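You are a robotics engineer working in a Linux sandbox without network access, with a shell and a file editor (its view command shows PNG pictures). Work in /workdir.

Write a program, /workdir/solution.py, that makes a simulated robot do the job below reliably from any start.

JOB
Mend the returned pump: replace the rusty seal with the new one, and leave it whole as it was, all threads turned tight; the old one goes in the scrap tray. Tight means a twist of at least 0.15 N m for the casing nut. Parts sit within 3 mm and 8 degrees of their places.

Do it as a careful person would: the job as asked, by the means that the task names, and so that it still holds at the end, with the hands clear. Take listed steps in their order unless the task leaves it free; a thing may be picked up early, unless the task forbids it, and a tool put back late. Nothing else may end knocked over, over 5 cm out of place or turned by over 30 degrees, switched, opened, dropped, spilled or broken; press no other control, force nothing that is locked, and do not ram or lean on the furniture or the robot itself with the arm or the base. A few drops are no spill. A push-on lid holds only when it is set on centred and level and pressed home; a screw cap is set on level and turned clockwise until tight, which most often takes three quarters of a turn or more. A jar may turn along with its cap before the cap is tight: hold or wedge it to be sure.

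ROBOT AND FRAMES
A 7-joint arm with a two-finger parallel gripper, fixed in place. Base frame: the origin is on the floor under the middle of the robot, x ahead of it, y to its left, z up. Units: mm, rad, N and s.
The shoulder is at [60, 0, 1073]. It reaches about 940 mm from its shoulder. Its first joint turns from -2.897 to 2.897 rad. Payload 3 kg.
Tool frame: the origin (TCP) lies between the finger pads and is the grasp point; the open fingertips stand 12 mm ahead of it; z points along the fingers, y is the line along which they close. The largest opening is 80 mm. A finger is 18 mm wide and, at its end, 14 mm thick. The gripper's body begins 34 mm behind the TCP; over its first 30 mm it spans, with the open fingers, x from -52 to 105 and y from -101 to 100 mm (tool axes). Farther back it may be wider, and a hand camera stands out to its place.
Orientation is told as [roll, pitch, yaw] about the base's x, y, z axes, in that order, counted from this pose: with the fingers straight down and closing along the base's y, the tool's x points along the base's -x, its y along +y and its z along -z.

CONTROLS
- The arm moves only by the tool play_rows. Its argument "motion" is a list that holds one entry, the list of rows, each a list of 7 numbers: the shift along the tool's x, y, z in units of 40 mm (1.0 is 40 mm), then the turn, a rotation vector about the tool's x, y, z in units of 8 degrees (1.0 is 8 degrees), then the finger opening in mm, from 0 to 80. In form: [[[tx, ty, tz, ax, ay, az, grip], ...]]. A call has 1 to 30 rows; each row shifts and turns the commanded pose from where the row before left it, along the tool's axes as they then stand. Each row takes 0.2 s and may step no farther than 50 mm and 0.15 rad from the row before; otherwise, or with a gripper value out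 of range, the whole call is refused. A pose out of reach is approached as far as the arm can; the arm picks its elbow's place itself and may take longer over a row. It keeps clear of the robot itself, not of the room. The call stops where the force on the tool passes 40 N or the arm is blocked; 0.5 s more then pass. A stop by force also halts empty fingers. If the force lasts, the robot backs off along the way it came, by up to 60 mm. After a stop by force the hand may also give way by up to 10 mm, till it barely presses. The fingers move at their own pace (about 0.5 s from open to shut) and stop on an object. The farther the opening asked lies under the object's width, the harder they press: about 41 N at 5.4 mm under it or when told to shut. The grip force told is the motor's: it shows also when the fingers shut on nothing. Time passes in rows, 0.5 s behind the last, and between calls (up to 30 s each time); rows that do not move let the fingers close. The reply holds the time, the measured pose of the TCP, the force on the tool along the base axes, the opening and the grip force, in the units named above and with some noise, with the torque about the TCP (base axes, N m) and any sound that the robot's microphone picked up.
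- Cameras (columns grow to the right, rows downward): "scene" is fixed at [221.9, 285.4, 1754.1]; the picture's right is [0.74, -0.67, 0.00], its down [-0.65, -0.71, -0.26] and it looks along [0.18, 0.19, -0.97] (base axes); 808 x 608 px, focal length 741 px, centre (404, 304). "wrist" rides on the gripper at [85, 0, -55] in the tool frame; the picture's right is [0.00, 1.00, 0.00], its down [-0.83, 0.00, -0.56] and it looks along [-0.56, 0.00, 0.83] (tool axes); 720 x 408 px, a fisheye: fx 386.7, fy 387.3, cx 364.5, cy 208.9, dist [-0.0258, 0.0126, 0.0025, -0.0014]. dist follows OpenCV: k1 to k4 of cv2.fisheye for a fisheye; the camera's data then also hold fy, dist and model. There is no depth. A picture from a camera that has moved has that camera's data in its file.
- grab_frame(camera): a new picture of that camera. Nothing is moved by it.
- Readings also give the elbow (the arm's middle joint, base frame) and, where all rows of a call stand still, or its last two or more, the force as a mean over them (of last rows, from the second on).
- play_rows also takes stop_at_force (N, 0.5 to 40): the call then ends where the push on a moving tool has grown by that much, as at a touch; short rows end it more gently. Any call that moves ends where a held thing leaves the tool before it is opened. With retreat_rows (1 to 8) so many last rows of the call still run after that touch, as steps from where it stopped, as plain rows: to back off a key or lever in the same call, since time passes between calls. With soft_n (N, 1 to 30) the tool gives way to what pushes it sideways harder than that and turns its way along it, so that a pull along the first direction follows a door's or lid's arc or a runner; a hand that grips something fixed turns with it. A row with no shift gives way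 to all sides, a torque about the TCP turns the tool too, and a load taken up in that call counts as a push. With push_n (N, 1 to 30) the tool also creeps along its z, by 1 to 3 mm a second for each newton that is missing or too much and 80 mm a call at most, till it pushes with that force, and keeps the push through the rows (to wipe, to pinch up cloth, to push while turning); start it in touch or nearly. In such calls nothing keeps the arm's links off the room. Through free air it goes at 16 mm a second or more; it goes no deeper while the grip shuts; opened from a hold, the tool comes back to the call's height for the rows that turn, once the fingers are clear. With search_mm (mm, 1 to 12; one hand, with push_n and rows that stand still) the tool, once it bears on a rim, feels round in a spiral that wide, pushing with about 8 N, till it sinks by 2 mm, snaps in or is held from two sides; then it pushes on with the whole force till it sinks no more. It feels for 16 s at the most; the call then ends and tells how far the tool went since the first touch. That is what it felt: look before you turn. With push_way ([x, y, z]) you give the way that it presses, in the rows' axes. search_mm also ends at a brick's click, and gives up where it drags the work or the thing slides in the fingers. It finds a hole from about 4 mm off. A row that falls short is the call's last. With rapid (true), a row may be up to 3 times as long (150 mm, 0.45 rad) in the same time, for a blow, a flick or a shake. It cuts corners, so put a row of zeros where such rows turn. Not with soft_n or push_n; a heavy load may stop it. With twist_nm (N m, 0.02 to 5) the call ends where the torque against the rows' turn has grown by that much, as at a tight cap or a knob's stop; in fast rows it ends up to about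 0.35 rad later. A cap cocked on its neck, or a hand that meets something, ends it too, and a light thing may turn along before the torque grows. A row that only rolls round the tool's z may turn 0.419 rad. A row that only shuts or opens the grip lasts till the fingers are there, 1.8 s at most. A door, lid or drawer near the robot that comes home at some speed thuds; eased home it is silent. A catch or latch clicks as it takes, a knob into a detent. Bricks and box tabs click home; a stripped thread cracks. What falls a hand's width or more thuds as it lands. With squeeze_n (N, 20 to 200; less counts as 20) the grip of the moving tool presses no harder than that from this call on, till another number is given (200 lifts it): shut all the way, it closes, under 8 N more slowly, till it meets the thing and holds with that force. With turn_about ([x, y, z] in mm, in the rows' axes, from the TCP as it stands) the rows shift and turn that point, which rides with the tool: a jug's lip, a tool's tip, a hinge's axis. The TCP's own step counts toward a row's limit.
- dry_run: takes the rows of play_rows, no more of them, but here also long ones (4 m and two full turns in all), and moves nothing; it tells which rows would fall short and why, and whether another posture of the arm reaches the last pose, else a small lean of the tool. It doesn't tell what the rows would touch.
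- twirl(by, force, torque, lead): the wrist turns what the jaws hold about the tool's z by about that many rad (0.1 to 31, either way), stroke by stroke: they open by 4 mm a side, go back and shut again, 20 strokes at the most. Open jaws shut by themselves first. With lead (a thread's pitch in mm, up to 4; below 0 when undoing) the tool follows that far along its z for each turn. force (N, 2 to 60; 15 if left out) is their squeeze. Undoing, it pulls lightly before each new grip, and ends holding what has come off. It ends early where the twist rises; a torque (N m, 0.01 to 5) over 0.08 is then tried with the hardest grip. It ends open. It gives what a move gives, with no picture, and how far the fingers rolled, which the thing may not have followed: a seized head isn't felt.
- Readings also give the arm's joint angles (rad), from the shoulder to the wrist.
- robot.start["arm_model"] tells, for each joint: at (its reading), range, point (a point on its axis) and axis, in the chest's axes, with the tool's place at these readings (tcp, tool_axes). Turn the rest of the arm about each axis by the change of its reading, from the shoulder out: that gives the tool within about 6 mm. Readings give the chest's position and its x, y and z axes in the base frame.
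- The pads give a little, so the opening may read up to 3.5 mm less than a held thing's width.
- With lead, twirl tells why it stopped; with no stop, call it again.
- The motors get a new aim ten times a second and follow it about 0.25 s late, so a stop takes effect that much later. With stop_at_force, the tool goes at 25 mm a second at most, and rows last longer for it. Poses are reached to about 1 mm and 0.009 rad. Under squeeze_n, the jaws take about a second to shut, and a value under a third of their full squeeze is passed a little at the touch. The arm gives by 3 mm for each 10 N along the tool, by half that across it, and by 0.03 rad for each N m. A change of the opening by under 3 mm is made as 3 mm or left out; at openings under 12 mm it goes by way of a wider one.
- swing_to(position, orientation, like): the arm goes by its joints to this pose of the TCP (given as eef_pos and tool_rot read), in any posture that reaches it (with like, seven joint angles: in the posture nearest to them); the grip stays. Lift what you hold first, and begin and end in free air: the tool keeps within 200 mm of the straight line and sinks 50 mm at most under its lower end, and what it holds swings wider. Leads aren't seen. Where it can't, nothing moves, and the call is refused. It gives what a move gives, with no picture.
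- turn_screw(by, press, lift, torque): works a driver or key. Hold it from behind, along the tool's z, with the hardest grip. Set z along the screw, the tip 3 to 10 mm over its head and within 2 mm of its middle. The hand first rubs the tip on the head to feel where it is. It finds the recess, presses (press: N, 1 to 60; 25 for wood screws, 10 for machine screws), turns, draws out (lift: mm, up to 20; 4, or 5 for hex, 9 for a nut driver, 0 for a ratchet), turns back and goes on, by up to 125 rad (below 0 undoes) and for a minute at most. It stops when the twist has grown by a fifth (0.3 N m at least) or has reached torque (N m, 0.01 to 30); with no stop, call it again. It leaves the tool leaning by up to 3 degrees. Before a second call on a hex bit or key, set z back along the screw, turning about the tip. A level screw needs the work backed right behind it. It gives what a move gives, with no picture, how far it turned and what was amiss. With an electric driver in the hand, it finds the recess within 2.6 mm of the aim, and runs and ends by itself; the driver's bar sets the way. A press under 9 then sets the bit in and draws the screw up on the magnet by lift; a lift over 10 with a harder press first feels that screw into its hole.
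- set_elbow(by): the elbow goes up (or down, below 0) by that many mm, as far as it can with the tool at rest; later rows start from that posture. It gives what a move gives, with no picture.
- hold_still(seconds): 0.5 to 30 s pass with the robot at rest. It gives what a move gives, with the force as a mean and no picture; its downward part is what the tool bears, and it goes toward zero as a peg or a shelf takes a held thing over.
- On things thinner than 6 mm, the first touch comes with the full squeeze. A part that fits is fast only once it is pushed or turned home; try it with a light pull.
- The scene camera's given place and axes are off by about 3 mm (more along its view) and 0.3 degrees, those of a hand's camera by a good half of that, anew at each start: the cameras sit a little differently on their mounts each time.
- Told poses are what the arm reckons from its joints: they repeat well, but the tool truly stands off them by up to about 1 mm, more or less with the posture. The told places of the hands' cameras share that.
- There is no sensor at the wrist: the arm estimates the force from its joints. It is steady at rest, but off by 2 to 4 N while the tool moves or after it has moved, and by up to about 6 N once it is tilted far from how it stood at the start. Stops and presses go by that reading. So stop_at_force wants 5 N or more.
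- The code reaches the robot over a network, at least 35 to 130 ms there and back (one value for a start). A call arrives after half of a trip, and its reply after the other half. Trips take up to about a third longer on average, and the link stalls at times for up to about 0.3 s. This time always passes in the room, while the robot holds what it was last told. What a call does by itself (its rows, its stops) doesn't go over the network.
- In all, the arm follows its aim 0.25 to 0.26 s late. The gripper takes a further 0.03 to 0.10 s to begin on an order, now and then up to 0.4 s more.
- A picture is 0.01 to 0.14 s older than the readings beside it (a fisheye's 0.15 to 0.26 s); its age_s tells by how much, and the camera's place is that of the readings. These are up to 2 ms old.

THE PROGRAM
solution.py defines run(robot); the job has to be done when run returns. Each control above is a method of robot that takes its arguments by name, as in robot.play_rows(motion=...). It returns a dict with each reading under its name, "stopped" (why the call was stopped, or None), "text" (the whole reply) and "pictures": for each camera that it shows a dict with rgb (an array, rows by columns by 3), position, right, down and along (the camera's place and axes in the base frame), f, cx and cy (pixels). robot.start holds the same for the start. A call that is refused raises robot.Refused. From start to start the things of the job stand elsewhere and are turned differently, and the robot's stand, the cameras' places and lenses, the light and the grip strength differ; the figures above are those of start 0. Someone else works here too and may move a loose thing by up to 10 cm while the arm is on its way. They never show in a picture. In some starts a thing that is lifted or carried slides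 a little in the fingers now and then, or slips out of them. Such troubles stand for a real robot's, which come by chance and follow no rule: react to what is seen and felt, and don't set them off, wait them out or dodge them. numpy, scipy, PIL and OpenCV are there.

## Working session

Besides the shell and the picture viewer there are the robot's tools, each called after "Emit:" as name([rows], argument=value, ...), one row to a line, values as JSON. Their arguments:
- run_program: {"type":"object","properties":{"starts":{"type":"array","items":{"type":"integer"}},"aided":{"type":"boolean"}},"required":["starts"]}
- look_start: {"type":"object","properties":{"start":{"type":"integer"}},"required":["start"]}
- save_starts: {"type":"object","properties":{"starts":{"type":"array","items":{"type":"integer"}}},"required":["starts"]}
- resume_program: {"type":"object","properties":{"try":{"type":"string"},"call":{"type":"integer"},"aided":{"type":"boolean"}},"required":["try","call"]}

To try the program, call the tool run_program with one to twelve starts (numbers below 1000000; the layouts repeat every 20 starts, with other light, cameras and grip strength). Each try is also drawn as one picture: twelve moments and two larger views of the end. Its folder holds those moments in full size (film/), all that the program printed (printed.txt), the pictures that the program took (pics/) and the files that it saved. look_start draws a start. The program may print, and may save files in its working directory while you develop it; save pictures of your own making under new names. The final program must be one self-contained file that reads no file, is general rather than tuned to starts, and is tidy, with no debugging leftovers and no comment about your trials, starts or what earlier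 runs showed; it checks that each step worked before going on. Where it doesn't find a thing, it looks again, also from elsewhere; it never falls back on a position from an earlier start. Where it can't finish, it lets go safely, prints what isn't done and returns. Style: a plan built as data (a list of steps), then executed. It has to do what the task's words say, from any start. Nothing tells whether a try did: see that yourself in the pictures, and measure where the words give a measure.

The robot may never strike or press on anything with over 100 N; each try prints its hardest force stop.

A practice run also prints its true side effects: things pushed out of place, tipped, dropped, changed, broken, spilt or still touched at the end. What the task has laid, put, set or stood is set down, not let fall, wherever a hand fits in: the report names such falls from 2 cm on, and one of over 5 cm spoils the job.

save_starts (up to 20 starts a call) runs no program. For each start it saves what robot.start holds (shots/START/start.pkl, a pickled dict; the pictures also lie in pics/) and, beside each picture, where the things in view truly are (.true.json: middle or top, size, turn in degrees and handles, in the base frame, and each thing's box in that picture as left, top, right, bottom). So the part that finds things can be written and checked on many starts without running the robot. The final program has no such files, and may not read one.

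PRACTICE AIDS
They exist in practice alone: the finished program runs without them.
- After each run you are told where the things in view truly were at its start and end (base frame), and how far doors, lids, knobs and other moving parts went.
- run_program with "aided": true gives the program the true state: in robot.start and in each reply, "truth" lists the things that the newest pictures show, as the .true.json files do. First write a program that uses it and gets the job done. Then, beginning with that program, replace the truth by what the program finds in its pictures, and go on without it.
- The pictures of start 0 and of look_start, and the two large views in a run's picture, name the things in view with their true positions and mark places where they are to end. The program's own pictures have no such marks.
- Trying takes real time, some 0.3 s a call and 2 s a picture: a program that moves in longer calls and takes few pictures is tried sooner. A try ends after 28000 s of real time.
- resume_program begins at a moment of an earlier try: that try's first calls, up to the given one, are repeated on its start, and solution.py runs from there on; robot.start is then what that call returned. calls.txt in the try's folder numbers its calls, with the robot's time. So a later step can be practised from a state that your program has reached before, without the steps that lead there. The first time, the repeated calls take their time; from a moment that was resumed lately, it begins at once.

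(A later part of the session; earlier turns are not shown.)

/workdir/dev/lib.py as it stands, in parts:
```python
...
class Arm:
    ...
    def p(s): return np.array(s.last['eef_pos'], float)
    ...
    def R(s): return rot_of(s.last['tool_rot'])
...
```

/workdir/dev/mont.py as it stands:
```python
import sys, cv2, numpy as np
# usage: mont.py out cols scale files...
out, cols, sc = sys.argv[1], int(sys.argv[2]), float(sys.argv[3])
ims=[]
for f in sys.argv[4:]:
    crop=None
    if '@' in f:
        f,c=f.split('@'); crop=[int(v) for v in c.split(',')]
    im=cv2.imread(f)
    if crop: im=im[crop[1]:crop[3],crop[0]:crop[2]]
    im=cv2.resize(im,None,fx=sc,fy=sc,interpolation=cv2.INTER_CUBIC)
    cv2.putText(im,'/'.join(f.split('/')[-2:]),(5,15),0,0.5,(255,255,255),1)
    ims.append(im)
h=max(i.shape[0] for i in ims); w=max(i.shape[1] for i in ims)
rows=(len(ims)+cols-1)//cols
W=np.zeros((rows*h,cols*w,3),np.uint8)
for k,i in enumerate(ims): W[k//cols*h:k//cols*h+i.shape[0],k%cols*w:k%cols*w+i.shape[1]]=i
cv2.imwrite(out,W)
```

```bash
cd /workdir; grep -h REAL runs/0{19,20,21,22}*/printed.txt; grep -h 'gf' runs/0{19,20,21,22}*/printed.txt | grep -v 'gf: 0.0' | cut -c1-200; ls runs/019*/ runs/019*/pics
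```

```text
REAL 1798975639.7495565 1798975663.6248798
REAL 1798975640.0542302 1798975664.002009
REAL 1798975639.9677327 1798975663.452723
REAL 1798975638.5961947 1798975661.8974452
     t: 2.5 | p: [381.8 467.1 1099.8] | rot: [0.0 0.005 0.967] | force: [-0.8 1.6 0.9] | m: [-0.37 -0.02 -0.1] | w: 80.0 | gf: 0.2 | q: [0.593 0.044 0.379 1.941 -0.017 1.164 0.014]
     t: 8.1 | p: [381.9 466.7 950.1] | rot: [0.002 0.0 0.97] | force: [-0.2 0.9 0.8] | m: [-0.3 -0.02 -0.05] | w: 80.0 | gf: 0.1 | q: [0.527 0.23 0.45 2.131 -0.134 0.806 0.089]
     t: 11.3 | p: [381.8 466.8 949.6] | rot: [-0.003 0.0 2.538] | force: [0.0 2.0 1.6] | m: [-0.31 -0.1 -0.05] | w: 80.0 | gf: 0.2 | q: [0.346 0.257 0.639 2.133 -0.209 0.81 -1.424]
     t: 14.2 | p: [381.7 466.5 949.8] | rot: [0.0 0.003 -2.316] | force: [-1.7 -0.2 0.4] | m: [-0.07 -0.11 -0.08] | w: 80.0 | gf: 0.1 | q: [0.145 0.307 0.848 2.128 -0.316 0.827 -2.782]
     t: 18.0 | p: [381.4 467.0 1009.5] | rot: [-0.002 0.0 2.534] | force: [-1.2 0.7 0.0] | m: [-0.18 -0.08 0.05] | w: 80.0 | gf: 0.2 | q: [0.237 0.164 0.754 2.08 -0.14 0.944 -1.468]
     t: 23.7 | p: [381.3 466.8 1010.0] | rot: [0.0 0.003 -0.435] | force: [-0.9 2.1 0.3] | m: [-0.35 -0.16 -0.02] | w: 80.0 | gf: 0.1 | q: [0.475 0.138 0.506 2.08 -0.079 0.942 1.457]
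     t: 25.9 | p: [408.1 453.9 989.1] | rot: [0.0 0.497 -0.427] | force: [-1.1 2.3 1.3] | m: [-0.48 0.02 -0.05] | w: 80.0 | gf: 0.1 | q: [0.309 0.291 0.511 1.958 0.365 1.122 1.049]
     t: 29.2 | p: [398.4 491.5 989.6] | rot: [0.002 0.499 0.969] | force: [-0.4 1.2 -0.9] | m: [-0.45 0.04 -0.07] | w: 80.0 | gf: 0.1 | q: [0.52 0.628 0.593 1.447 -0.269 1.669 0.182]
     t: 32.3 | p: [357.9 483.1 990.7] | rot: [0.004 0.497 2.545] | force: [1.9 1.4 1.6] | m: [-0.19 0.16 0.06] | w: 80.0 | gf: 0.1 | q: [0.377 0.302 0.833 2.011 -0.771 1.192 -0.948]
     t: 35.4 | p: [382.3 466.5 1050.3] | rot: [0.004 0.0 0.967] | force: [-2.1 1.8 0.5] | m: [-0.44 -0.23 -0.05] | w: 80.0 | gf: 0.2 | q: [0.253 0.101 0.73 2.028 -0.075 1.038 0.051]
     t: 36.7 | p: [382.1 466.6 1050.3] | rot: [0.003 0.0 0.969] | force: [-2.1 1.8 0.6] | mean force: [-2.05 1.8 0.58] | m: [-0.45 -0.26 -0.04] | w: 0.0 | gf: 30.2 | q: [0.253 0.101 0.731 2.028 -0.075
     t: 1.8 | p: [523.6 395.9 1098.9] | rot: [0.004 0.002 0.709] | force: [-1.5 -1.0 -2.0] | m: [0.18 -0.08 -0.05] | w: 79.9 | gf: 0.1 | q: [1.038 0.18 -0.358 1.777 0.072 1.199 -0.049]
     t: 15.8 | p: [523.6 395.8 1010.0] | rot: [-0.002 0.0 -2.578] | force: [-2.0 -0.5 -1.5] | m: [0.21 -0.2 -0.17] | w: 79.9 | gf: 0.2 | q: [0.618 0.243 0.094 1.913 -0.026 0.986 -2.981]
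     t: 18.9 | p: [523.6 395.8 1010.6] | rot: [-0.002 -0.003 2.269] | force: [-1.5 0.7 -3.4] | m: [-0.05 -0.24 -0.13] | w: 79.9 | gf: 0.1 | q: [0.716 0.241 -0.01 1.915 0.007 0.986 -1.567]
     t: 29.5 | p: [546.4 415.4 990.2] | rot: [0.0 0.501 0.707] | force: [1.2 -3.1 -2.6] | m: [0.29 0.13 -0.23] | w: 79.9 | gf: 0.1 | q: [0.773 0.726 -0.101 1.162 0.056 1.756 -0.031]
     t: 32.7 | p: [503.6 418.6 990.2] | rot: [0.004 0.496 2.281] | force: [0.8 1.0 -2.4] | m: [-0.02 -0.01 -0.09] | w: 79.9 | gf: 0.1 | q: [0.866 0.323 0.019 1.866 -0.555 1.117 -1.107]
     t: 35.9 | p: [523.9 395.3 1050.7] | rot: [0.003 0.002 0.703] | force: [-0.3 -0.3 -4.6] | m: [0.16 0.01 -0.18] | w: 79.9 | gf: 0.1 | q: [0.766 0.202 -0.066 1.859 0.019 1.082 -0.01]
     t: 37.3 | p: [523.9 395.4 1050.5] | rot: [0.004 0.002 0.707] | force: [-0.3 -0.4 -4.5] | mean force: [-0.25 -0.31 -4.55] | m: [0.18 0.01 -0.2] | w: 0.0 | gf: 16.3 | q: [0.766 0.202 -0.066 1.859 0
     t: 1.8 | p: [523.4 396.5 1100.4] | rot: [0.002 -0.002 0.712] | force: [0.9 0.5 0.6] | m: [-0.07 0.14 0.13] | w: 80.2 | gf: 0.1 | q: [0.763 0.168 -0.061 1.777 0.014 1.194 -0.014]
     t: 7.7 | p: [523.3 396.6 949.6] | rot: [0.002 0.002 0.708] | force: [1.0 -0.3 0.7] | m: [0.02 0.1 0.23] | w: 80.2 | gf: 0.1 | q: [0.709 0.323 -0.002 1.963 0.002 0.857 -0.003]
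     t: 10.7 | p: [524.2 396.2 948.9] | rot: [0.003 -0.002 2.279] | force: [0.3 -0.2 0.8] | m: [0.09 0.06 0.16] | w: 80.2 | gf: 0.1 | q: [0.494 0.333 0.225 1.96 -0.096 0.862 -1.508]
     t: 14.6 | p: [523.1 396.5 1009.8] | rot: [0.0 -0.001 -2.573] | force: [-0.6 -0.2 0.2] | m: [0.06 0.03 0.18] | w: 80.2 | gf: 0.2 | q: [0.314 0.265 0.422 1.909 -0.129 0.995 -2.916]
     t: 17.5 | p: [522.8 396.4 1009.4] | rot: [0.002 -0.003 2.274] | force: [-0.5 0.3 0.5] | m: [0.0 0.13 0.12] | w: 80.2 | gf: 0.1 | q: [0.442 0.251 0.283 1.913 -0.079 0.99 -1.515]
     t: 24.9 | p: [546.7 377.5 990.0] | rot: [0.002 0.499 -0.686] | force: [-3.2 -0.4 2.6] | m: [0.14 -0.33 0.0] | w: 80.2 | gf: 0.1 | q: [0.518 0.382 0.014 1.766 0.494 1.22 0.993]
     t: 30.6 | p: [503.4 418.9 989.4] | rot: [-0.002 0.503 2.283] | force: [2.3 -0.4 -0.1] | m: [0.01 0.36 -0.14] | w: 80.2 | gf: 0.1 | q: [0.6 0.339 0.316 1.862 -0.66 1.155 -1.045]
     t: 33.6 | p: [523.3 395.8 1049.8] | rot: [0.0 0.002 0.703] | force: [0.6 0.2 -1.1] | m: [0.13 0.22 0.03] | w: 80.2 | gf: 0.1 | q: [0.503 0.208 0.22 1.861 -0.052 1.082 0.038]
     t: 34.9 | p: [523.2 395.8 1049.6] | rot: [-0.002 0.004 0.707] | force: [0.5 0.0 -1.0] | mean force: [0.53 0.07 -1.04] | m: [0.15 0.21 -0.01] | w: 0.0 | gf: 20.7 | q: [0.503 0.208 0.22 1.861 -0.05
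     t: 2.5 | p: [549.5 -40.9 1100.2] | rot: [-0.003 0.002 -0.08] | force: [0.6 -0.9 -2.5] | m: [0.01 0.28 -0.07] | w: 79.9 | gf: 0.1 | q: [0.124 -0.194 -0.195 2.206 -0.044 1.126 0.031]
     t: 6.2 | p: [550.6 -39.1 950.3] | rot: [-0.004 0.0 -1.481] | force: [0.9 0.3 -1.9] | m: [-0.17 0.26 -0.13] | w: 79.9 | gf: 0.1 | q: [0.047 0.014 -0.127 2.396 0.0 0.737 1.401]
     t: 8.8 | p: [550.5 -38.9 950.2] | rot: [0.002 -0.005 -0.077] | force: [4.0 -0.6 -2.9] | m: [0.0 0.52 -0.09] | w: 79.9 | gf: 0.2 | q: [0.033 0.01 -0.113 2.403 0.003 0.724 -0.005]
     t: 24.5 | p: [549.9 -39.6 1009.9] | rot: [-0.002 0.0 -1.482] | force: [2.5 -2.5 -3.2] | m: [0.1 0.41 -0.25] | w: 79.9 | gf: 0.1 | q: [-0.171 -0.091 0.089 2.342 0.01 0.89 1.395]
     t: 36.2 | p: [549.4 -39.5 1050.5] | rot: [0.0 -0.007 -0.082] | force: [1.4 -1.3 -2.5] | mean force: [1.43 -1.34 -2.49] | m: [-0.08 0.31 -0.33] | w: 0.0 | gf: 26.5 | q: [-0.178 -0.148 0.094 2.297 
runs/019_start0/:
calls.txt
film
film.png
high0.pkl
high0.png
high0s.pkl
high0s.png
high1.pkl
high1.png
pics
printed.txt
shut.pkl
shut.png
solution.py
v0.pkl
v0.png
v1.pkl
v1.png
v10.pkl
v10.png
v2.pkl
v2.png
v3.pkl
v3.png
v4.pkl
v4.png
v5.pkl
v5.png
v6.pkl
v6.png
v7.pkl
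v7.png
v8.pkl
v8.png
v9.pkl
v9.png

runs/019_start0/pics:
000_scene.json
000_scene.png
000_wrist.json
000_wrist.png
002_wrist.json
002_wrist.png
003_scene.json
003_scene.png
005_wrist.json
005_wrist.png
008_wrist.json
008_wrist.png
010_wrist.json
010_wrist.png
013_wrist.json
013_wrist.png
015_wrist.json
015_wrist.png
017_wrist.json
017_wrist.png
020_wrist.json
020_wrist.png
022_wrist.json
022_wrist.png
024_wrist.json
024_wrist.png
027_wrist.json
027_wrist.png
029_wrist.json
029_wrist.png
032_wrist.json
032_wrist.png
034_wrist.json
034_wrist.png

runs/019_start15/:
calls.txt
film
film.png
high0.pkl
high0.png
high0s.pkl
high0s.png
high1.pkl
high1.png
pics
printed.txt
shut.pkl
shut.png
solution.py
v0.pkl
v0.png
v1.pkl
v1.png
v10.pkl
v10.png
v2.pkl
v2.png
v3.pkl
v3.png
v4.pkl
v4.png
v5.pkl
v5.png
v6.pkl
v6.png
v7.pkl
v7.png
v8.pkl
v8.png
v9.pkl
v9.png

runs/019_start15/pics:
000_scene.json
000_scene.png
000_wrist.json
000_wrist.png
002_wrist.json
002_wrist.png
003_scene.json
003_scene.png
005_wrist.json
005_wrist.png
008_wrist.json
008_wrist.png
010_wrist.json
010_wrist.png
013_wrist.json
013_wrist.png
015_wrist.json
015_wrist.png
017_wrist.json
017_wrist.png
020_wrist.json
020_wrist.png
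022_wrist.json
022_wrist.png
024_wrist.json
024_wrist.png
027_wrist.json
027_wrist.png
029_wrist.json
029_wrist.png
032_wrist.json
032_wrist.png
034_wrist.json
034_wrist.png

runs/019_start2/:
calls.txt
film
film.png
high0.pkl
high0.png
high0s.pkl
high0s.png
high1.pkl
high1.png
pics
printed.txt
shut.pkl
shut.png
solution.py
v0.pkl
v0.png
v1.pkl
v1.png
v10.pkl
v10.png
v2.pkl
v2.png
v3.pkl
v3.png
v4.pkl
v4.png
v5.pkl
v5.png
v6.pkl
v6.png
v7.pkl
v7.png
v8.pkl
v8.png
v9.pkl
v9.png

runs/019_start2/pics:
000_scene.json
000_scene.png
000_wrist.json
000_wrist.png
002_wrist.json
002_wrist.png
003_scene.json
003_scene.png
005_wrist.json
005_wrist.png
008_wrist.json
008_wrist.png
010_wrist.json
010_wrist.png
013_wrist.json
013_wrist.png
015_wrist.json
015_wrist.png
017_wrist.json
017_wrist.png
020_wrist.json
020_wrist.png
022_wrist.json
022_wrist.png
024_wrist.json
024_wrist.png
027_wrist.json
027_wrist.png
029_wrist.json
029_wrist.png
032_wrist.json
032_wrist.png
034_wrist.json
034_wrist.png

runs/019_start6/:
calls.txt
film
film.png
high0.pkl
high0.png
high0s.pkl
high0s.png
high1.pkl
high1.png
pics
printed.txt
shut.pkl
shut.png
solution.py
v0.pkl
v0.png
v1.pkl
v1.png
v10.pkl
v10.png
v2.pkl
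v2.png
v3.pkl
v3.png
v4.pkl
v4.png
v5.pkl
v5.png
v6.pkl
v6.png
v7.pkl
v7.png
v8.pkl
v8.png
v9.pkl
v9.png

runs/019_start6/pics:
000_scene.json
000_scene.png
000_wrist.json
000_wrist.png
002_wrist.json
002_wrist.png
003_scene.json
003_scene.png
005_wrist.json
005_wrist.png
008_wrist.json
008_wrist.png
010_wrist.json
010_wrist.png
013_wrist.json
013_wrist.png
015_wrist.json
015_wrist.png
017_wrist.json
017_wrist.png
020_wrist.json
020_wrist.png
022_wrist.json
022_wrist.png
024_wrist.json
024_wrist.png
027_wrist.json
027_wrist.png
029_wrist.json
029_wrist.png
032_wrist.json
032_wrist.png
034_wrist.json
034_wrist.pnggrep: runs/020*/printed.txt: No such file or directory
grep: runs/021*/printed.txt: No such file or directory
grep: runs/022*/printed.txt: No such file or directory
grep: runs/020*/printed.txt: No such file or directory
grep: runs/021*/printed.txt: No such file or directory
grep: runs/022*/printed.txt: No such file or directory
```

```bash
cd /workdir; python3 dev/mont.py /tmp/m.png 2 2.6 runs/019_start0/v1.png@190,60,540,380 runs/019_start2/v9.png@190,60,540,380 runs/019_start6/v0.png@190,60,540,380 runs/019_start15/v2.png@190,60,540,380; python3 -c "
import pickle
d=pickle.load(open('runs/019_start0/v1.pkl','rb')); p=d['pic']; print({k:v for k,v in p.items() if k!='rgb'}); print(d['truth'][:2])"
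```

```text
{'position': array([ 334.7,  396.4, 1004.6]), 'right': array([-0.8243,  0.5661,  0.0016]), 'down': array([0.4691, 0.6817, 0.5614]), 'along': array([ 0.3168,  0.4635, -0.8276]), 'f': 386.7, 'cx': 364.5, 'cy': 208.9, 'fy': 387.3, 'dist': array([-0.0258,  0.0126,  0.0025, -0.0014]), 'model': 'fisheye', 'age_s': 0.213}
[{'name': 'new seal', 'centre': [388.0, 747.0, 747.0], 'size': [25.0, 25.0, 14.0], 'yaw': 158.0, 'tilt': 0, 'foot_top_z': [740.0, 754.0]}, {'name': 'casing cover', 'centre': [390.0, 475.0, 862.0], 'size': [101.0, 91.0, 64.0], 'yaw': -45.0, 'tilt': 0, 'foot_top_z': [830.0, 894.0]}]
```

View /tmp/m.png

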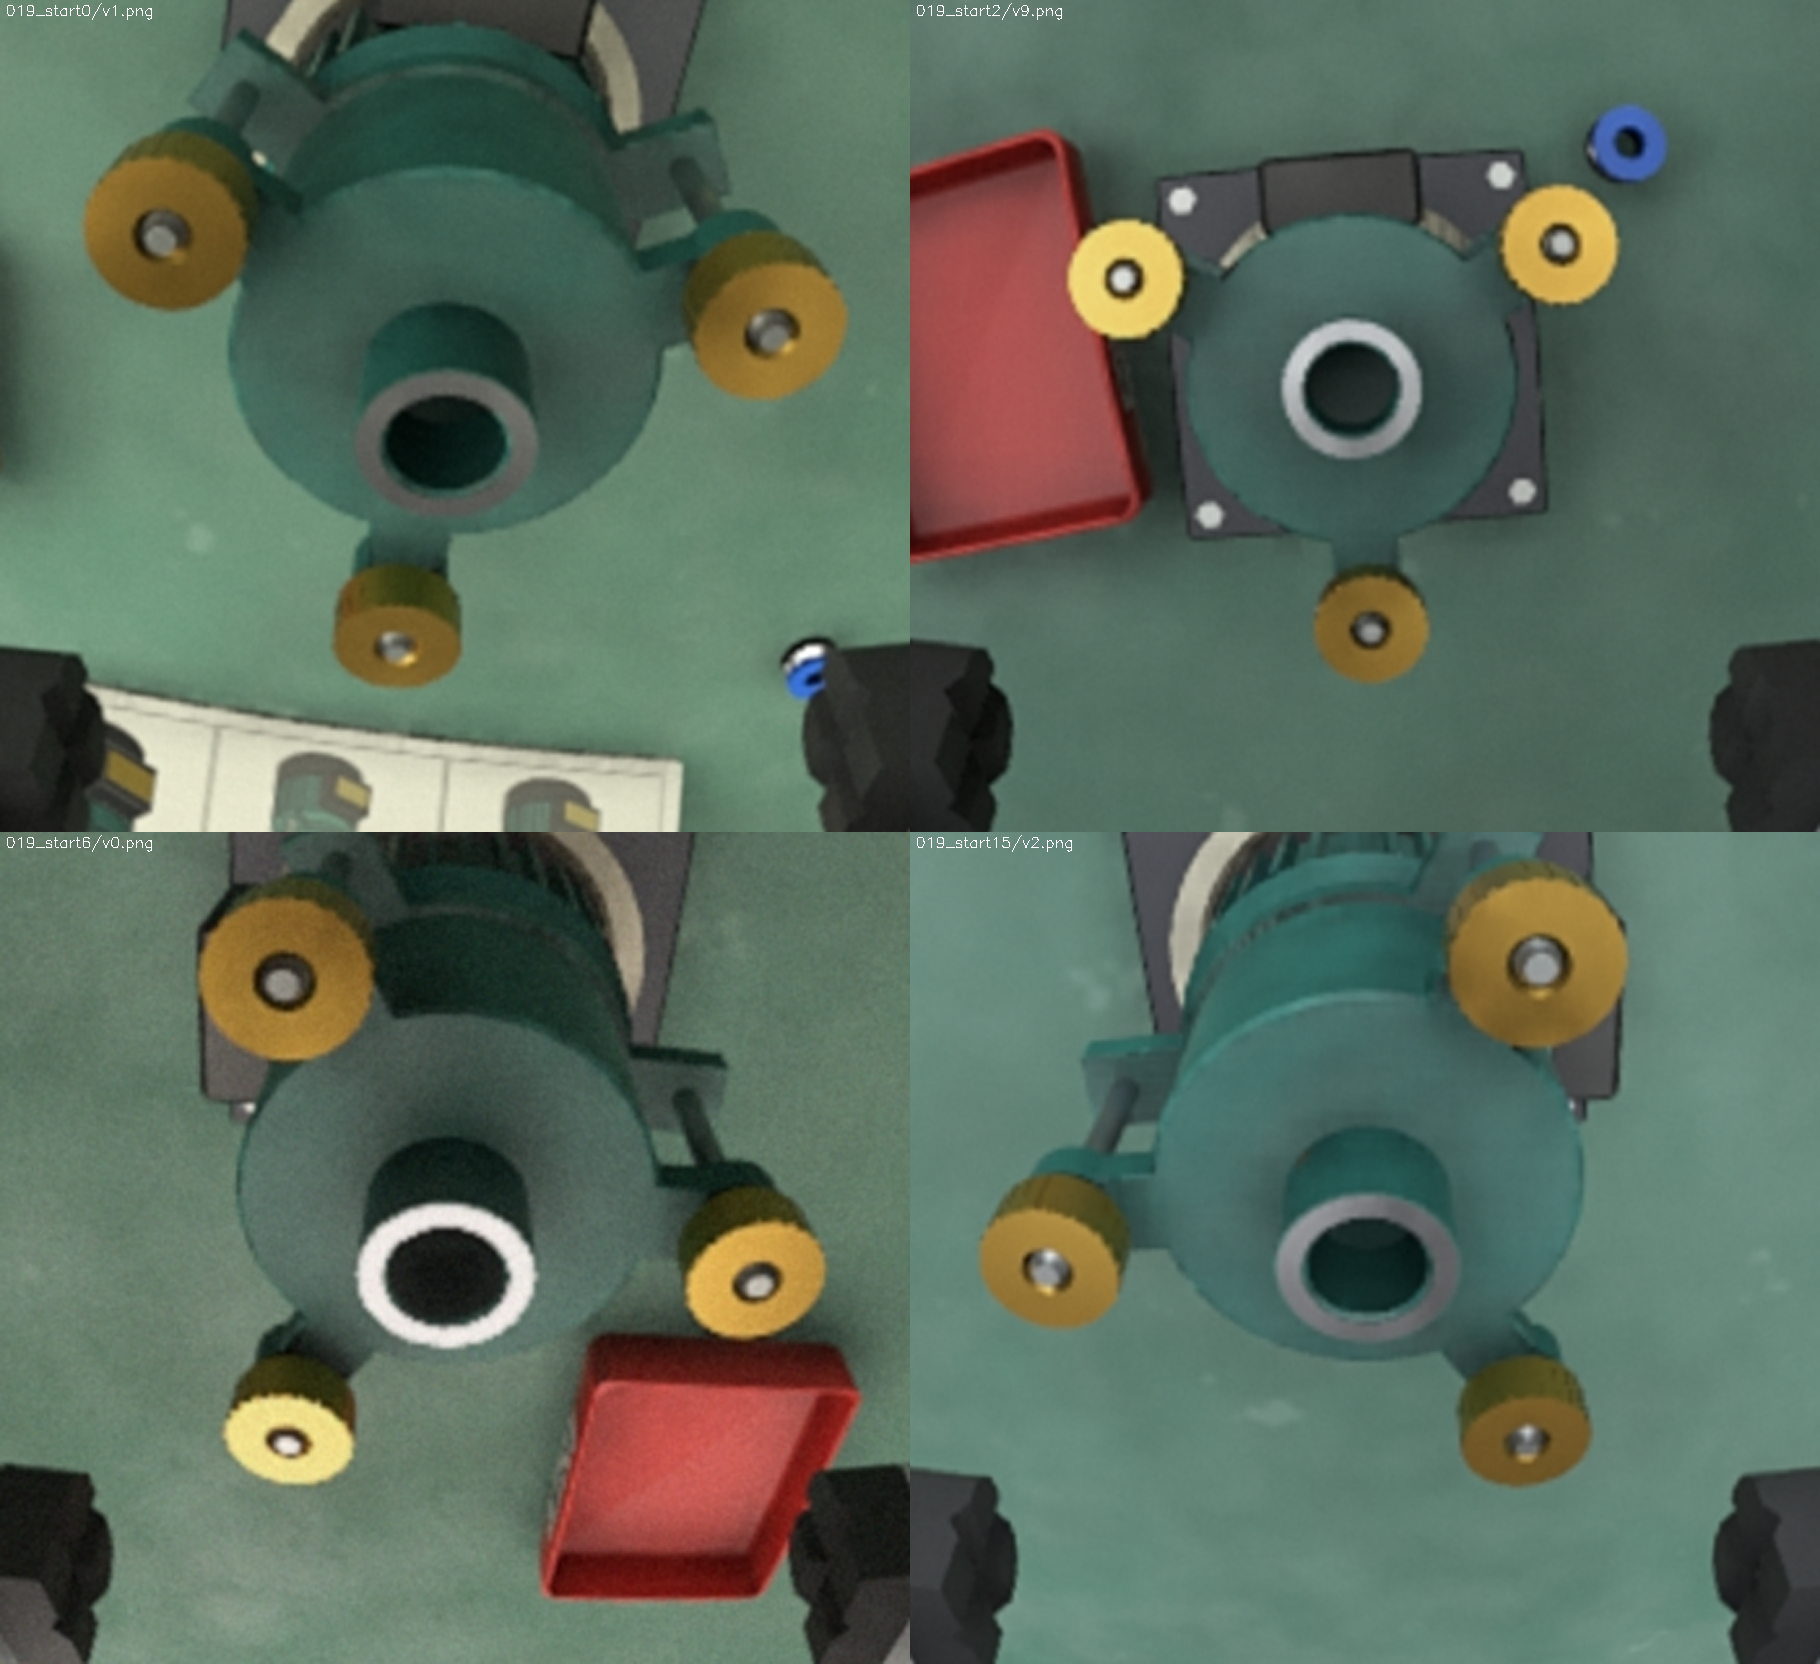

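```bash
mkdir -p /workdir/dev/src; cd /workdir; cat > dev/src/a_head.py <<'EOF'
"""Replace the rusty shaft seal of the returned pump and close the pump up again.

The pump, the parts and the tray are found by colour and then measured by fitting
their outlines to pictures from the hand's camera. Lengths are in mm, angles in rad.
"""
from dataclasses import dataclass, field

import cv2
import numpy as np
from scipy import ndimage
from scipy.spatial.transform import Rotation

UP = np.array([0.0, 0.0, 1.0])
FINGERS_DOWN = np.diag([-1.0, 1.0, -1.0])
BENCH = 740.0


class Trouble(Exception):
    """A step did not work out."""


# ----------------------------------------------------------------- geometry

def turn(vector):
    return Rotation.from_rotvec(vector).as_matrix()


def turn_of(matrix):
    return Rotation.from_matrix(matrix).as_rotvec()


def spin(yaw):
    return turn(UP * yaw)


def heading(yaw):
    return np.array([np.cos(yaw), np.sin(yaw), 0.0])


def bearing(vector):
    return float(np.arctan2(vector[1], vector[0]))


def nearest_angle(angle, near, period=2 * np.pi):
    return angle + period * round((near - angle) / period)


def at_height(point, z):
    return np.array([point[0], point[1], z], float)


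def apart(a, b):
    """The level distance between two points."""
    return float(np.hypot(a[0] - b[0], a[1] - b[1]))


def swing_between(a, b):
    """The shortest turn that takes the unit vector a to the unit vector b."""
    axis = np.cross(a, b)
    sine = np.linalg.norm(axis)
    if sine < 1e-9:
        return np.eye(3) if a @ b > 0 else turn([np.pi, 0.0, 0.0])
    return turn(axis / sine * np.arctan2(sine, a @ b))


@dataclass
class Pose:
    p: np.ndarray
    R: np.ndarray = field(default_factory=lambda: np.eye(3))

    def __matmul__(self, other):
        return Pose(self.p + self.R @ other.p, self.R @ other.R)

    def inverse(self):
        return Pose(-self.R.T @ self.p, self.R.T)

    def carry(self, points):
        return np.asarray(points, float) @ self.R.T + self.p

    def shifted(self, by):
        return Pose(self.p + by, self.R)

    @property
    def axis(self):
        return self.R[:, 2]

    @property
    def yaw(self):
        return bearing(self.R[:, 0])

    @property
    def tilt(self):
        return float(np.arccos(np.clip(self.axis[2], -1.0, 1.0)))

EOF
cat > dev/src/b_vision.py <<'EOF'

# ------------------------------------------------------------------ cameras

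class Shot:
    """A picture and the camera that took it; mount corrects the camera's told place."""

    def __init__(self, picture, mount=np.zeros(6), hand=None, opening=80.0):
        self.picture, self.hand, self.opening = picture, hand, opening
        self.rgb = cv2.GaussianBlur(np.asarray(picture["rgb"], np.float32), (0, 0), 0.7)
        self.focal = np.array([picture["f"], picture.get("fy", picture["f"])])
        self.centre = np.array([picture["cx"], picture["cy"]])
        self.bend = picture["dist"] if picture.get("model") == "fisheye" else None
        self.remount(mount)

    def remount(self, mount):
        axes = np.array([self.picture[name] for name in ("right", "down", "along")], float)
        self.origin = np.asarray(self.picture["position"], float) + mount[:3] @ axes
        self.axes = turn(mount[3:]) @ axes

    def bent(self, angle):
        return angle * np.polyval([*self.bend[::-1], 1.0], angle ** 2)

    def project(self, points):
        seen = (np.asarray(points, float) - self.origin) @ self.axes.T
        if self.bend is None:
            scale = 1.0 / np.maximum(seen[..., 2], 1e-3)
        else:
            off_axis = np.hypot(seen[..., 0], seen[..., 1]) + 1e-9
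            scale = self.bent(np.minimum(np.arctan2(off_axis, seen[..., 2]), 1.5)) / off_axis
        return seen[..., :2] * scale[..., None] * self.focal + self.centre

    def on_level(self, pixel, z):
        """The point at height z that shows at this pixel."""
        flat = (np.asarray(pixel, float) - self.centre) / self.focal
        depth = 1.0
        if self.bend is not None:
            radius = angle = np.linalg.norm(flat) + 1e-9
            for _ in range(8):
                angle += radius - self.bent(angle)
            depth = radius / np.tan(angle)
        ray = np.array([*flat, depth]) @ self.axes
        return self.origin + ray * (z - self.origin[2]) / min(ray[2], -1e-3)

    def colours(self, pixels):
        pixels = pixels.astype(np.float32)
        return cv2.remap(self.rgb, pixels[..., 0], pixels[..., 1], cv2.INTER_LINEAR,
                         borderMode=cv2.BORDER_REPLICATE)

    def shows(self, points, margin=3):
        """Which points lie inside the picture and not behind a finger."""
        pixels = self.project(points)
        size = np.array(self.rgb.shape[1::-1])
        shown = np.all((pixels > margin) & (pixels < size - 1 - margin), axis=-1)
        if self.hand is not None:
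            into_hand = self.hand.inverse()
            eye, ends = into_hand.carry(self.origin), into_hand.carry(points)
            half = self.opening / 2
            for side in (1.0, -1.0):
                flip = np.array([1.0, side, 1.0])
                shown &= ~crosses_box(eye * flip, ends * flip, (-10, half - 1, -9), (10, half + 15, 13))
                shown &= ~crosses_box(eye * flip, ends * flip, (-11, half + 5, -40), (11, half + 30, -4))
        return shown


def crosses_box(eye, ends, low, high):
    way = ends - eye + 1e-9
    first, second = (np.array(low) - eye) / way, (np.array(high) - eye) / way
    enter, leave = np.minimum(first, second).max(axis=-1), np.maximum(first, second).min(axis=-1)
    return (enter < leave) & (enter < 1) & (leave > 0)


# ----------------------------------------------------------- outline fitting

ANY = (0.0, 0.0, 0.0)


@dataclass(frozen=True)
class Drum:
    """An upright cylinder of a model. Its top rim, sides and bottom rim each show as a
    step in a mix of red, green and blue (inside minus outside), as any step, or not at all."""
    radius: float
    foot: float
    top: float
    rim: tuple = None
    sides: tuple = None
    base: tuple = None
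    x: float = 0.0
    y: float = 0.0


def outline(model, eye):
    """The edges of a model that show from eye: points, tangents, outward ways and colour mixes."""
    edges = []
    for drum in model:
        middle = np.array([drum.x, drum.y, 0.0])
        angles = np.linspace(0, 2 * np.pi, int(np.clip(5 * drum.radius, 20, 100)), endpoint=False)
        out = np.stack([np.cos(angles), np.sin(angles), 0 * angles], axis=1)
        for z, mix in ((drum.top, drum.rim), (drum.foot, drum.base)):
            if mix is not None:
                edges.append((middle + drum.radius * out + z * UP, np.cross(UP, out), out, mix))
        if drum.sides is not None and apart(eye, middle) > drum.radius:
            heights = np.arange(drum.foot + 0.7, drum.top - 0.3, 1.3)[:, None]
            for side in (1, -1):
                way = heading(bearing(eye - middle) + side * np.arccos(drum.radius / apart(eye, middle)))
                edges.append((middle + drum.radius * way + heights * UP, UP, way, drum.sides))
    points, tangents, outs, mixes = (
        np.concatenate([np.broadcast_to(edge[k], edge[0].shape) for edge in edges]) for k in range(4))
    shown = ~hidden(model, eye, points)
    return points[shown], tangents[shown], outs[shown], mixes[shown]


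def hidden(model, eye, points):
    """Which points a drum of the model hides from eye."""
    way = eye - points + 1e-9
    level = np.sum(way[:, :2] ** 2, axis=1)
    behind = np.zeros(len(points), bool)
    for drum in model:
        if drum.top - drum.foot < 0.5:
            continue
        offset = points[:, :2] - (drum.x, drum.y)
        nearest = -np.sum(offset * way[:, :2], axis=1) / level
        square = nearest ** 2 - (np.sum(offset ** 2, axis=1) - (drum.radius - 0.1) ** 2) / level
        half = np.sqrt(np.maximum(square, 0.0))
        first, second = (drum.foot + 0.1 - points[:, 2]) / way[:, 2], (drum.top - 0.1 - points[:, 2]) / way[:, 2]
        enter = np.maximum.reduce([nearest - half, np.minimum(first, second), 0 * half])
        behind |= enter < np.minimum(nearest + half, np.maximum(first, second))
    return behind


class Outline:
    """A model's edges as they fall in one picture."""

    def __init__(self, shot, model, pose):
        edges = outline(model, pose.inverse().carry(shot.origin))
        shown = shot.shows(pose.carry(edges[0]))
        self.shot = shot
        self.points, tangents, outs, self.mixes = (column[shown] for column in edges)
        self.pixels = self.pixels_at(pose)
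        along = shot.project(pose.carry(self.points + 0.1 * tangents)) - self.pixels
        outward = shot.project(pose.carry(self.points + 0.1 * outs)) - self.pixels
        normals = along[:, ::-1] * (1, -1) / (np.linalg.norm(along, axis=1, keepdims=True) + 1e-12)
        self.normals = normals * np.sign(np.sum(normals * outward, axis=1, keepdims=True))

    def pixels_at(self, pose):
        return self.shot.project(pose.carry(self.points))

    def steps(self, pixels):
        """How well the picture shows each edge at these pixels (edges by places by 2)."""
        half = 0.7 * self.normals[:, None]
        step = self.shot.colours(pixels - half) - self.shot.colours(pixels + half)
        mixed = np.maximum(np.einsum("nkc,nc->nk", step, self.mixes), 0.0)
        return np.where(self.mixes.any(axis=1)[:, None], mixed, 0.6 * np.linalg.norm(step, axis=2))

    def seek(self, reach):
        """For each edge, how far out it truly lies, in pixels, and a weight for that finding."""
        offsets = np.arange(-reach - 1, reach + 1.01, 0.5)
        steps = self.steps(self.pixels[:, None] + offsets[:, None] * self.normals[:, None])
        peaks = (steps[:, 1:-1] >= steps[:, :-2]) & (steps[:, 1:-1] > steps[:, 2:])
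        liking = peaks * steps[:, 1:-1] * np.exp(-0.5 * (offsets[1:-1] / reach) ** 2)
        rows, best = np.arange(len(steps)), liking.argmax(axis=1) + 1
        before, peak, after = (steps[rows, best + k] for k in (-1, 0, 1))
        fine = 0.25 * (after - before) / np.maximum(2 * peak - before - after, 1e-6)
        weights = peaks.any(axis=1) * peak ** 2 / (peak ** 2 + 7.0 ** 2)
        return offsets[best] + np.clip(fine, -0.25, 0.25), weights


def best_placed(shots, model, pose, others):
    """Of some poses close to pose, the one whose outline meets the most edges."""
    scores = np.zeros(len(others))
    for shot in shots:
        line = Outline(shot, model, pose)
        if len(line.points):
            steps = line.steps(np.stack([line.pixels_at(other) for other in others], axis=1))
            scores += np.sum(steps / (steps + 12.0), axis=0)
    return others[int(scores.argmax())]


def slid_about(pose, first, second, reach, step):
    """Poses on a grid around pose, spanned by two unit vectors."""
    offsets = np.arange(-reach, reach + step / 2, step)
    return [pose.shifted(a * first + b * second) for a in offsets for b in offsets if np.hypot(a, b) <= reach]


def fit(shots, model, pose, play, axes=np.eye(3), mount=None, reaches=(4, 3, 2, 1.5, 1.5, 1.5)):
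    """Refine pose until the model's outline lies on the edges of the pictures.

    play gives the likely error of three shifts and three turns along axes (0 holds one fixed).
    A given mount is refined in place as well. Returns the pose and the share of edges met.
    """
    play = np.array([*play, *(MOUNT_PLAY if mount is not None else ())], float)
    free = np.flatnonzero(play)
    first_mount = None if mount is None else mount.copy()

    def posed(amounts):
        change = np.zeros(len(play))
        change[free] = amounts * play[free]
        if mount is not None:
            mount[:] = first_mount + change[6:]
            for shot in shots:
                shot.remount(mount)
        return Pose(pose.p + axes @ change[:3], turn(axes @ change[3:6]) @ pose.R)

    amounts, met = np.zeros(len(free)), 0.0
    for reach in reaches:
        lines = [line for line in (Outline(shot, model, posed(amounts)) for shot in shots) if len(line.points)]
        if sum(len(line.points) for line in lines) < 15:
            return posed(0 * amounts), 0.0
        misses, weights = (np.concatenate(column) for column in zip(*(line.seek(reach) for line in lines)))
        slopes = []
        for nudge in np.eye(len(free)):
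            nudged = posed(amounts + 1e-3 * nudge)
            slopes.append(np.concatenate(
                [np.sum((line.pixels_at(nudged) - line.pixels) * line.normals, axis=1) / 1e-3 for line in lines]))
        slopes, step = np.array(slopes).T, np.zeros(len(free))
        for tolerance in (reach, reach / 2, reach / 3):
            trust = weights / (1 + ((misses - slopes @ step) / tolerance) ** 2)
            step = np.linalg.solve(slopes.T @ (trust[:, None] * slopes) + np.eye(len(free)),
                                   slopes.T @ (trust * misses) - amounts)
        amounts = amounts + step
        met = float(np.mean(weights * (np.abs(misses - slopes @ step) < 1.0)))
    return posed(amounts), met


MOUNT_PLAY = (2.0, 2.0, 2.0, 0.004, 0.004, 0.004)
EOF
cat > dev/util.py <<'EOF'
import pickle, glob, sys, os
def load_src(names):
    g={'__name__':'sol'}
    import types
    m=types.ModuleType('sol'); sys.modules['sol']=m
    src=''.join(open(f).read() for f in sorted(glob.glob('/workdir/dev/src/*.py')) if os.path.basename(f)[0] in names)
    exec(compile(src,'sol','exec'), m.__dict__)
    return m
import numpy as np, cv2
def shot(S, f, mount=np.zeros(6)):
    d=pickle.load(open(f,'rb'))
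    wrist=d['pic'].get('model')=='fisheye'
    s=S.Shot(d['pic'], mount, S.Pose(d['p'],d['R']) if wrist else None, d.get('grip',80)); s.truth=d.get('truth'); s.name=f
    return s
def overlay(S, s, items, zoom=3, pad=15, box=None):
    L=[S.Outline(s,m,p) for m,p in items]
    px=np.concatenate([l.pixels for l in L])
    if box is None:
        lo=np.maximum(px.min(0)-pad,0).astype(int); hi=np.minimum(px.max(0)+pad,s.rgb.shape[1::-1]).astype(int)
    else: lo,hi=np.array(box[:2]),np.array(box[2:])
    im=s.picture['rgb'][lo[1]:hi[1],lo[0]:hi[0],::-1]
    if zoom>20: zoom=zoom/max(im.shape[:2])
    im=cv2.resize(im,None,fx=zoom,fy=zoom,interpolation=cv2.INTER_CUBIC)
    for q in px:
        x,y=(q-lo+0.5)*zoom-0.5; cv2.circle(im,(int(round(x*8)),int(round(y*8))),7,(255,0,255),-1,cv2.LINE_AA,3)
    return im
def sheet(ims, cols, out, labels=None):
    h=max(i.shape[0] for i in ims); w=max(i.shape[1] for i in ims); rows=(len(ims)+cols-1)//cols
    W=np.zeros((rows*h,cols*w,3),np.uint8)
    for k,i in enumerate(ims):
        W[k//cols*h:k//cols*h+i.shape[0],k%cols*w:k%cols*w+i.shape[1]]=i
        if labels: cv2.putText(W,labels[k],(k%cols*w+4,k//cols*h+14),0,0.45,(255,255,255),1)
    cv2.imwrite(out,W)
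def tr(truth,name): return [t for t in truth if t['name']==name]
EOF
cat > dev/t1.py <<'EOF'
import sys; sys.path.insert(0,'/workdir/dev')
from util import *
import time
S=load_src('ab'); D=S.Drum
BR=(0.7,0.0,-0.7); GREY=(1.0,-0.5,0.0)
def model(rn=11,rs=48,ro=13,ri=9.3,zn=894,nb=880,rh=3.4):
    m=[]
    for k in range(3):
        x,y,_=rs*S.heading(k*2*np.pi/3)
        m+=[D(rn,nb-740,150,BR,BR,None,x,y), D(rh,150,150,(-0.7,0,0.7),None,None,x,y)]
    m+=[D(ro,zn-742,zn-740,GREY),D(ri,zn-740,zn-740,(-1.0,0.5,0))]
    return m
np.set_printoptions(precision=3,suppress=True,linewidth=200)
ims=[]
for st in (0,2,6,15):
    shots=[shot(S,f'runs/019_start{st}/v{k}.pkl') for k in range(11)]
    nuts=np.array([t['centre'] for t in tr(shots[0].truth,'casing nut')]); c=nuts.mean(0)
    pose=S.Pose(S.at_height(c,740),S.spin(S.bearing(nuts[0]-c)))
    mount=np.zeros(6); t0=time.time()
    p,met=S.fit(shots,model(),pose,(3,3,2,0,0,.03),mount=mount,reaches=(8,6,4,3,2,1.5,1.5,1.5))
    print(st,c,p.p,np.degrees(p.yaw),met,mount,time.time()-t0)
    for s in shots:
        q,met=S.fit([s],model(),p,(3,3,2,0,0,.03)); q2,_=S.fit([s],model(),p,(3,3,0,0,0,.03)); print('   ',q.p-p.p,round(np.degrees(q.yaw-p.yaw),2),round(met,2),q2.p-p.p)
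    ims.append(overlay(S,shots[1],[(model(),p)],zoom=800))
sheet(ims,2,'/tmp/m.png')
EOF
python3 dev/t1.py
```

```text
0 [381.667 466.667 883.   ] [382.877 466.432 739.414] 45.56354491351829 0.6781682658601041 [-0.285 -0.752 -0.022  0.003 -0.009  0.007] 0.23525285720825195
    [-0.166  0.416  0.109] -0.23 0.68 [-0.103  0.392  0.   ]
    [-0.041 -0.106  0.056] 0.14 0.62 [-0.019 -0.076  0.   ]
    [-0.176  0.019 -0.097] 0.05 0.69 [-0.116 -0.022  0.   ]
    [-0.158  0.208  0.008] 0.18 0.73 [-0.162  0.205  0.   ]
    [ 0.49  -1.     0.933] -0.14 0.88 [ 0.174 -1.33   0.   ]
    [ 0.098 -0.103  0.29 ] -0.16 0.9 [-0.023 -0.028  0.   ]
    [-0.002 -0.031 -0.138] -0.08 0.88 [-0.037 -0.083  0.   ]
    [-0.283 -0.059  0.705] -0.04 0.8 [ 0.02  -0.177  0.   ]
    [ 0.292 -0.004  0.043] -0.14 0.89 [ 0.3   -0.005  0.   ]
    [-0.125 -0.107 -0.777] -0.07 0.86 [-0.202 -0.188  0.   ]
    [0.375 0.211 0.703] 0.06 0.81 [0.293 0.255 0.   ]
2 [523.333 396.333 883.   ] [523.265 396.07  739.575] 45.622809211804096 0.6493598402833533 [ 0.824 -0.131  0.019 -0.002 -0.004  0.012] 0.229414701461792
    [-0.345  0.279  0.25 ] -0.11 0.69 [-0.214  0.165  0.   ]
    [0.187 0.037 0.142] -0.02 0.55 [0.248 0.11  0.   ]
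    [ 0.211  0.422 -0.38 ] 0.13 0.61 [0.358 0.232 0.   ]
    [ 0.351 -0.26   0.123] 0.01 0.7 [ 0.269 -0.296  0.   ]
    [-0.72   0.083 -0.418] 0.07 0.88 [-0.539  0.173  0.   ]
    [ 0.06  -0.119  0.253] 0.26 0.84 [-0.031 -0.016  0.   ]
    [-0.439 -0.012 -0.208] 0.03 0.86 [-0.51  -0.083  0.   ]
    [0.195 0.573 1.264] -0.12 0.71 [0.64  0.221 0.   ]
    [ 0.091 -0.198 -0.078] -0.05 0.9 [ 0.088 -0.194  0.   ]
    [-0.174 -0.321  0.558] -0.15 0.88 [-0.119 -0.277  0.   ]
    [-0.041  0.002  0.298] -0.01 0.87 [-0.061  0.027  0.   ]
6 [550. -40. 883.] [549.82  -40.557 739.313] 0.7106075457898561 0.6768744364234123 [-0.345 -1.089 -3.649  0.005 -0.01   0.009] 0.22817707061767578
    [0.116 0.374 0.357] 0.07 0.72 [0.113 0.133 0.   ]
    [0.226 0.372 0.064] 0.46 0.62 [0.271 0.365 0.   ]
    [-0.014 -0.04   0.239] 0.1 0.69 [0.    0.147 0.   ]
    [0.488 0.049 0.342] 0.21 0.71 [0.255 0.115 0.   ]
    [-0.789  0.019 -0.589] 0.06 0.92 [-0.544 -0.052  0.   ]
    [ 0.24   0.03  -0.095] -0.13 0.9 [ 0.243 -0.019  0.   ]
    [-0.095  0.058 -0.185] -0.33 0.91 [-0.184  0.075  0.   ]
    [0.144 0.429 0.349] -0.13 0.83 [0.16  0.265 0.   ]
    [ 0.08  -0.397 -0.345] -0.63 0.89 [ 0.068 -0.355  0.   ]
    [-0.057 -0.665 -0.866] 0.34 0.89 [-0.148 -0.617  0.   ]
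    [-0.278 -0.237 -0.238] -0.08 0.91 [-0.288 -0.256  0.   ]
15 [523.333 396.333 883.   ] [523.287 395.943 738.814] 44.745823041906284 0.6332824102673231 [ 0.608 -1.299  0.708  0.007 -0.002 -0.003] 0.22366976737976074
    [-0.178  0.227  0.447] -0.08 0.64 [0.073 0.035 0.   ]
    [-0.153 -0.251 -0.008] -0.19 0.63 [-0.16 -0.26  0.  ]
    [ 0.145 -0.008 -0.076] -0.2 0.71 [ 0.183 -0.044  0.   ]
    [-0.271 -0.289  0.216] 0.06 0.75 [-0.397 -0.363  0.   ]
    [-0.164 -0.037 -0.83 ] -0.05 0.88 [0.183 0.146 0.   ]
    [-0.057  0.399 -0.016] 0.24 0.87 [-0.054  0.39   0.   ]
    [-0.28   0.627 -0.55 ] 0.17 0.89 [-0.502  0.466  0.   ]
    [-0.246 -0.065  0.005] 0.15 0.73 [-0.253 -0.068  0.   ]
    [ 0.349 -0.311  0.26 ] -0.14 0.85 [ 0.372 -0.317  0.   ]
    [-0.119  0.459 -0.947] 0.2 0.81 [-0.155  0.332  0.   ]
    [ 0.578 -0.307 -0.286] -0.25 0.92 [ 0.596 -0.329  0.   ]
```

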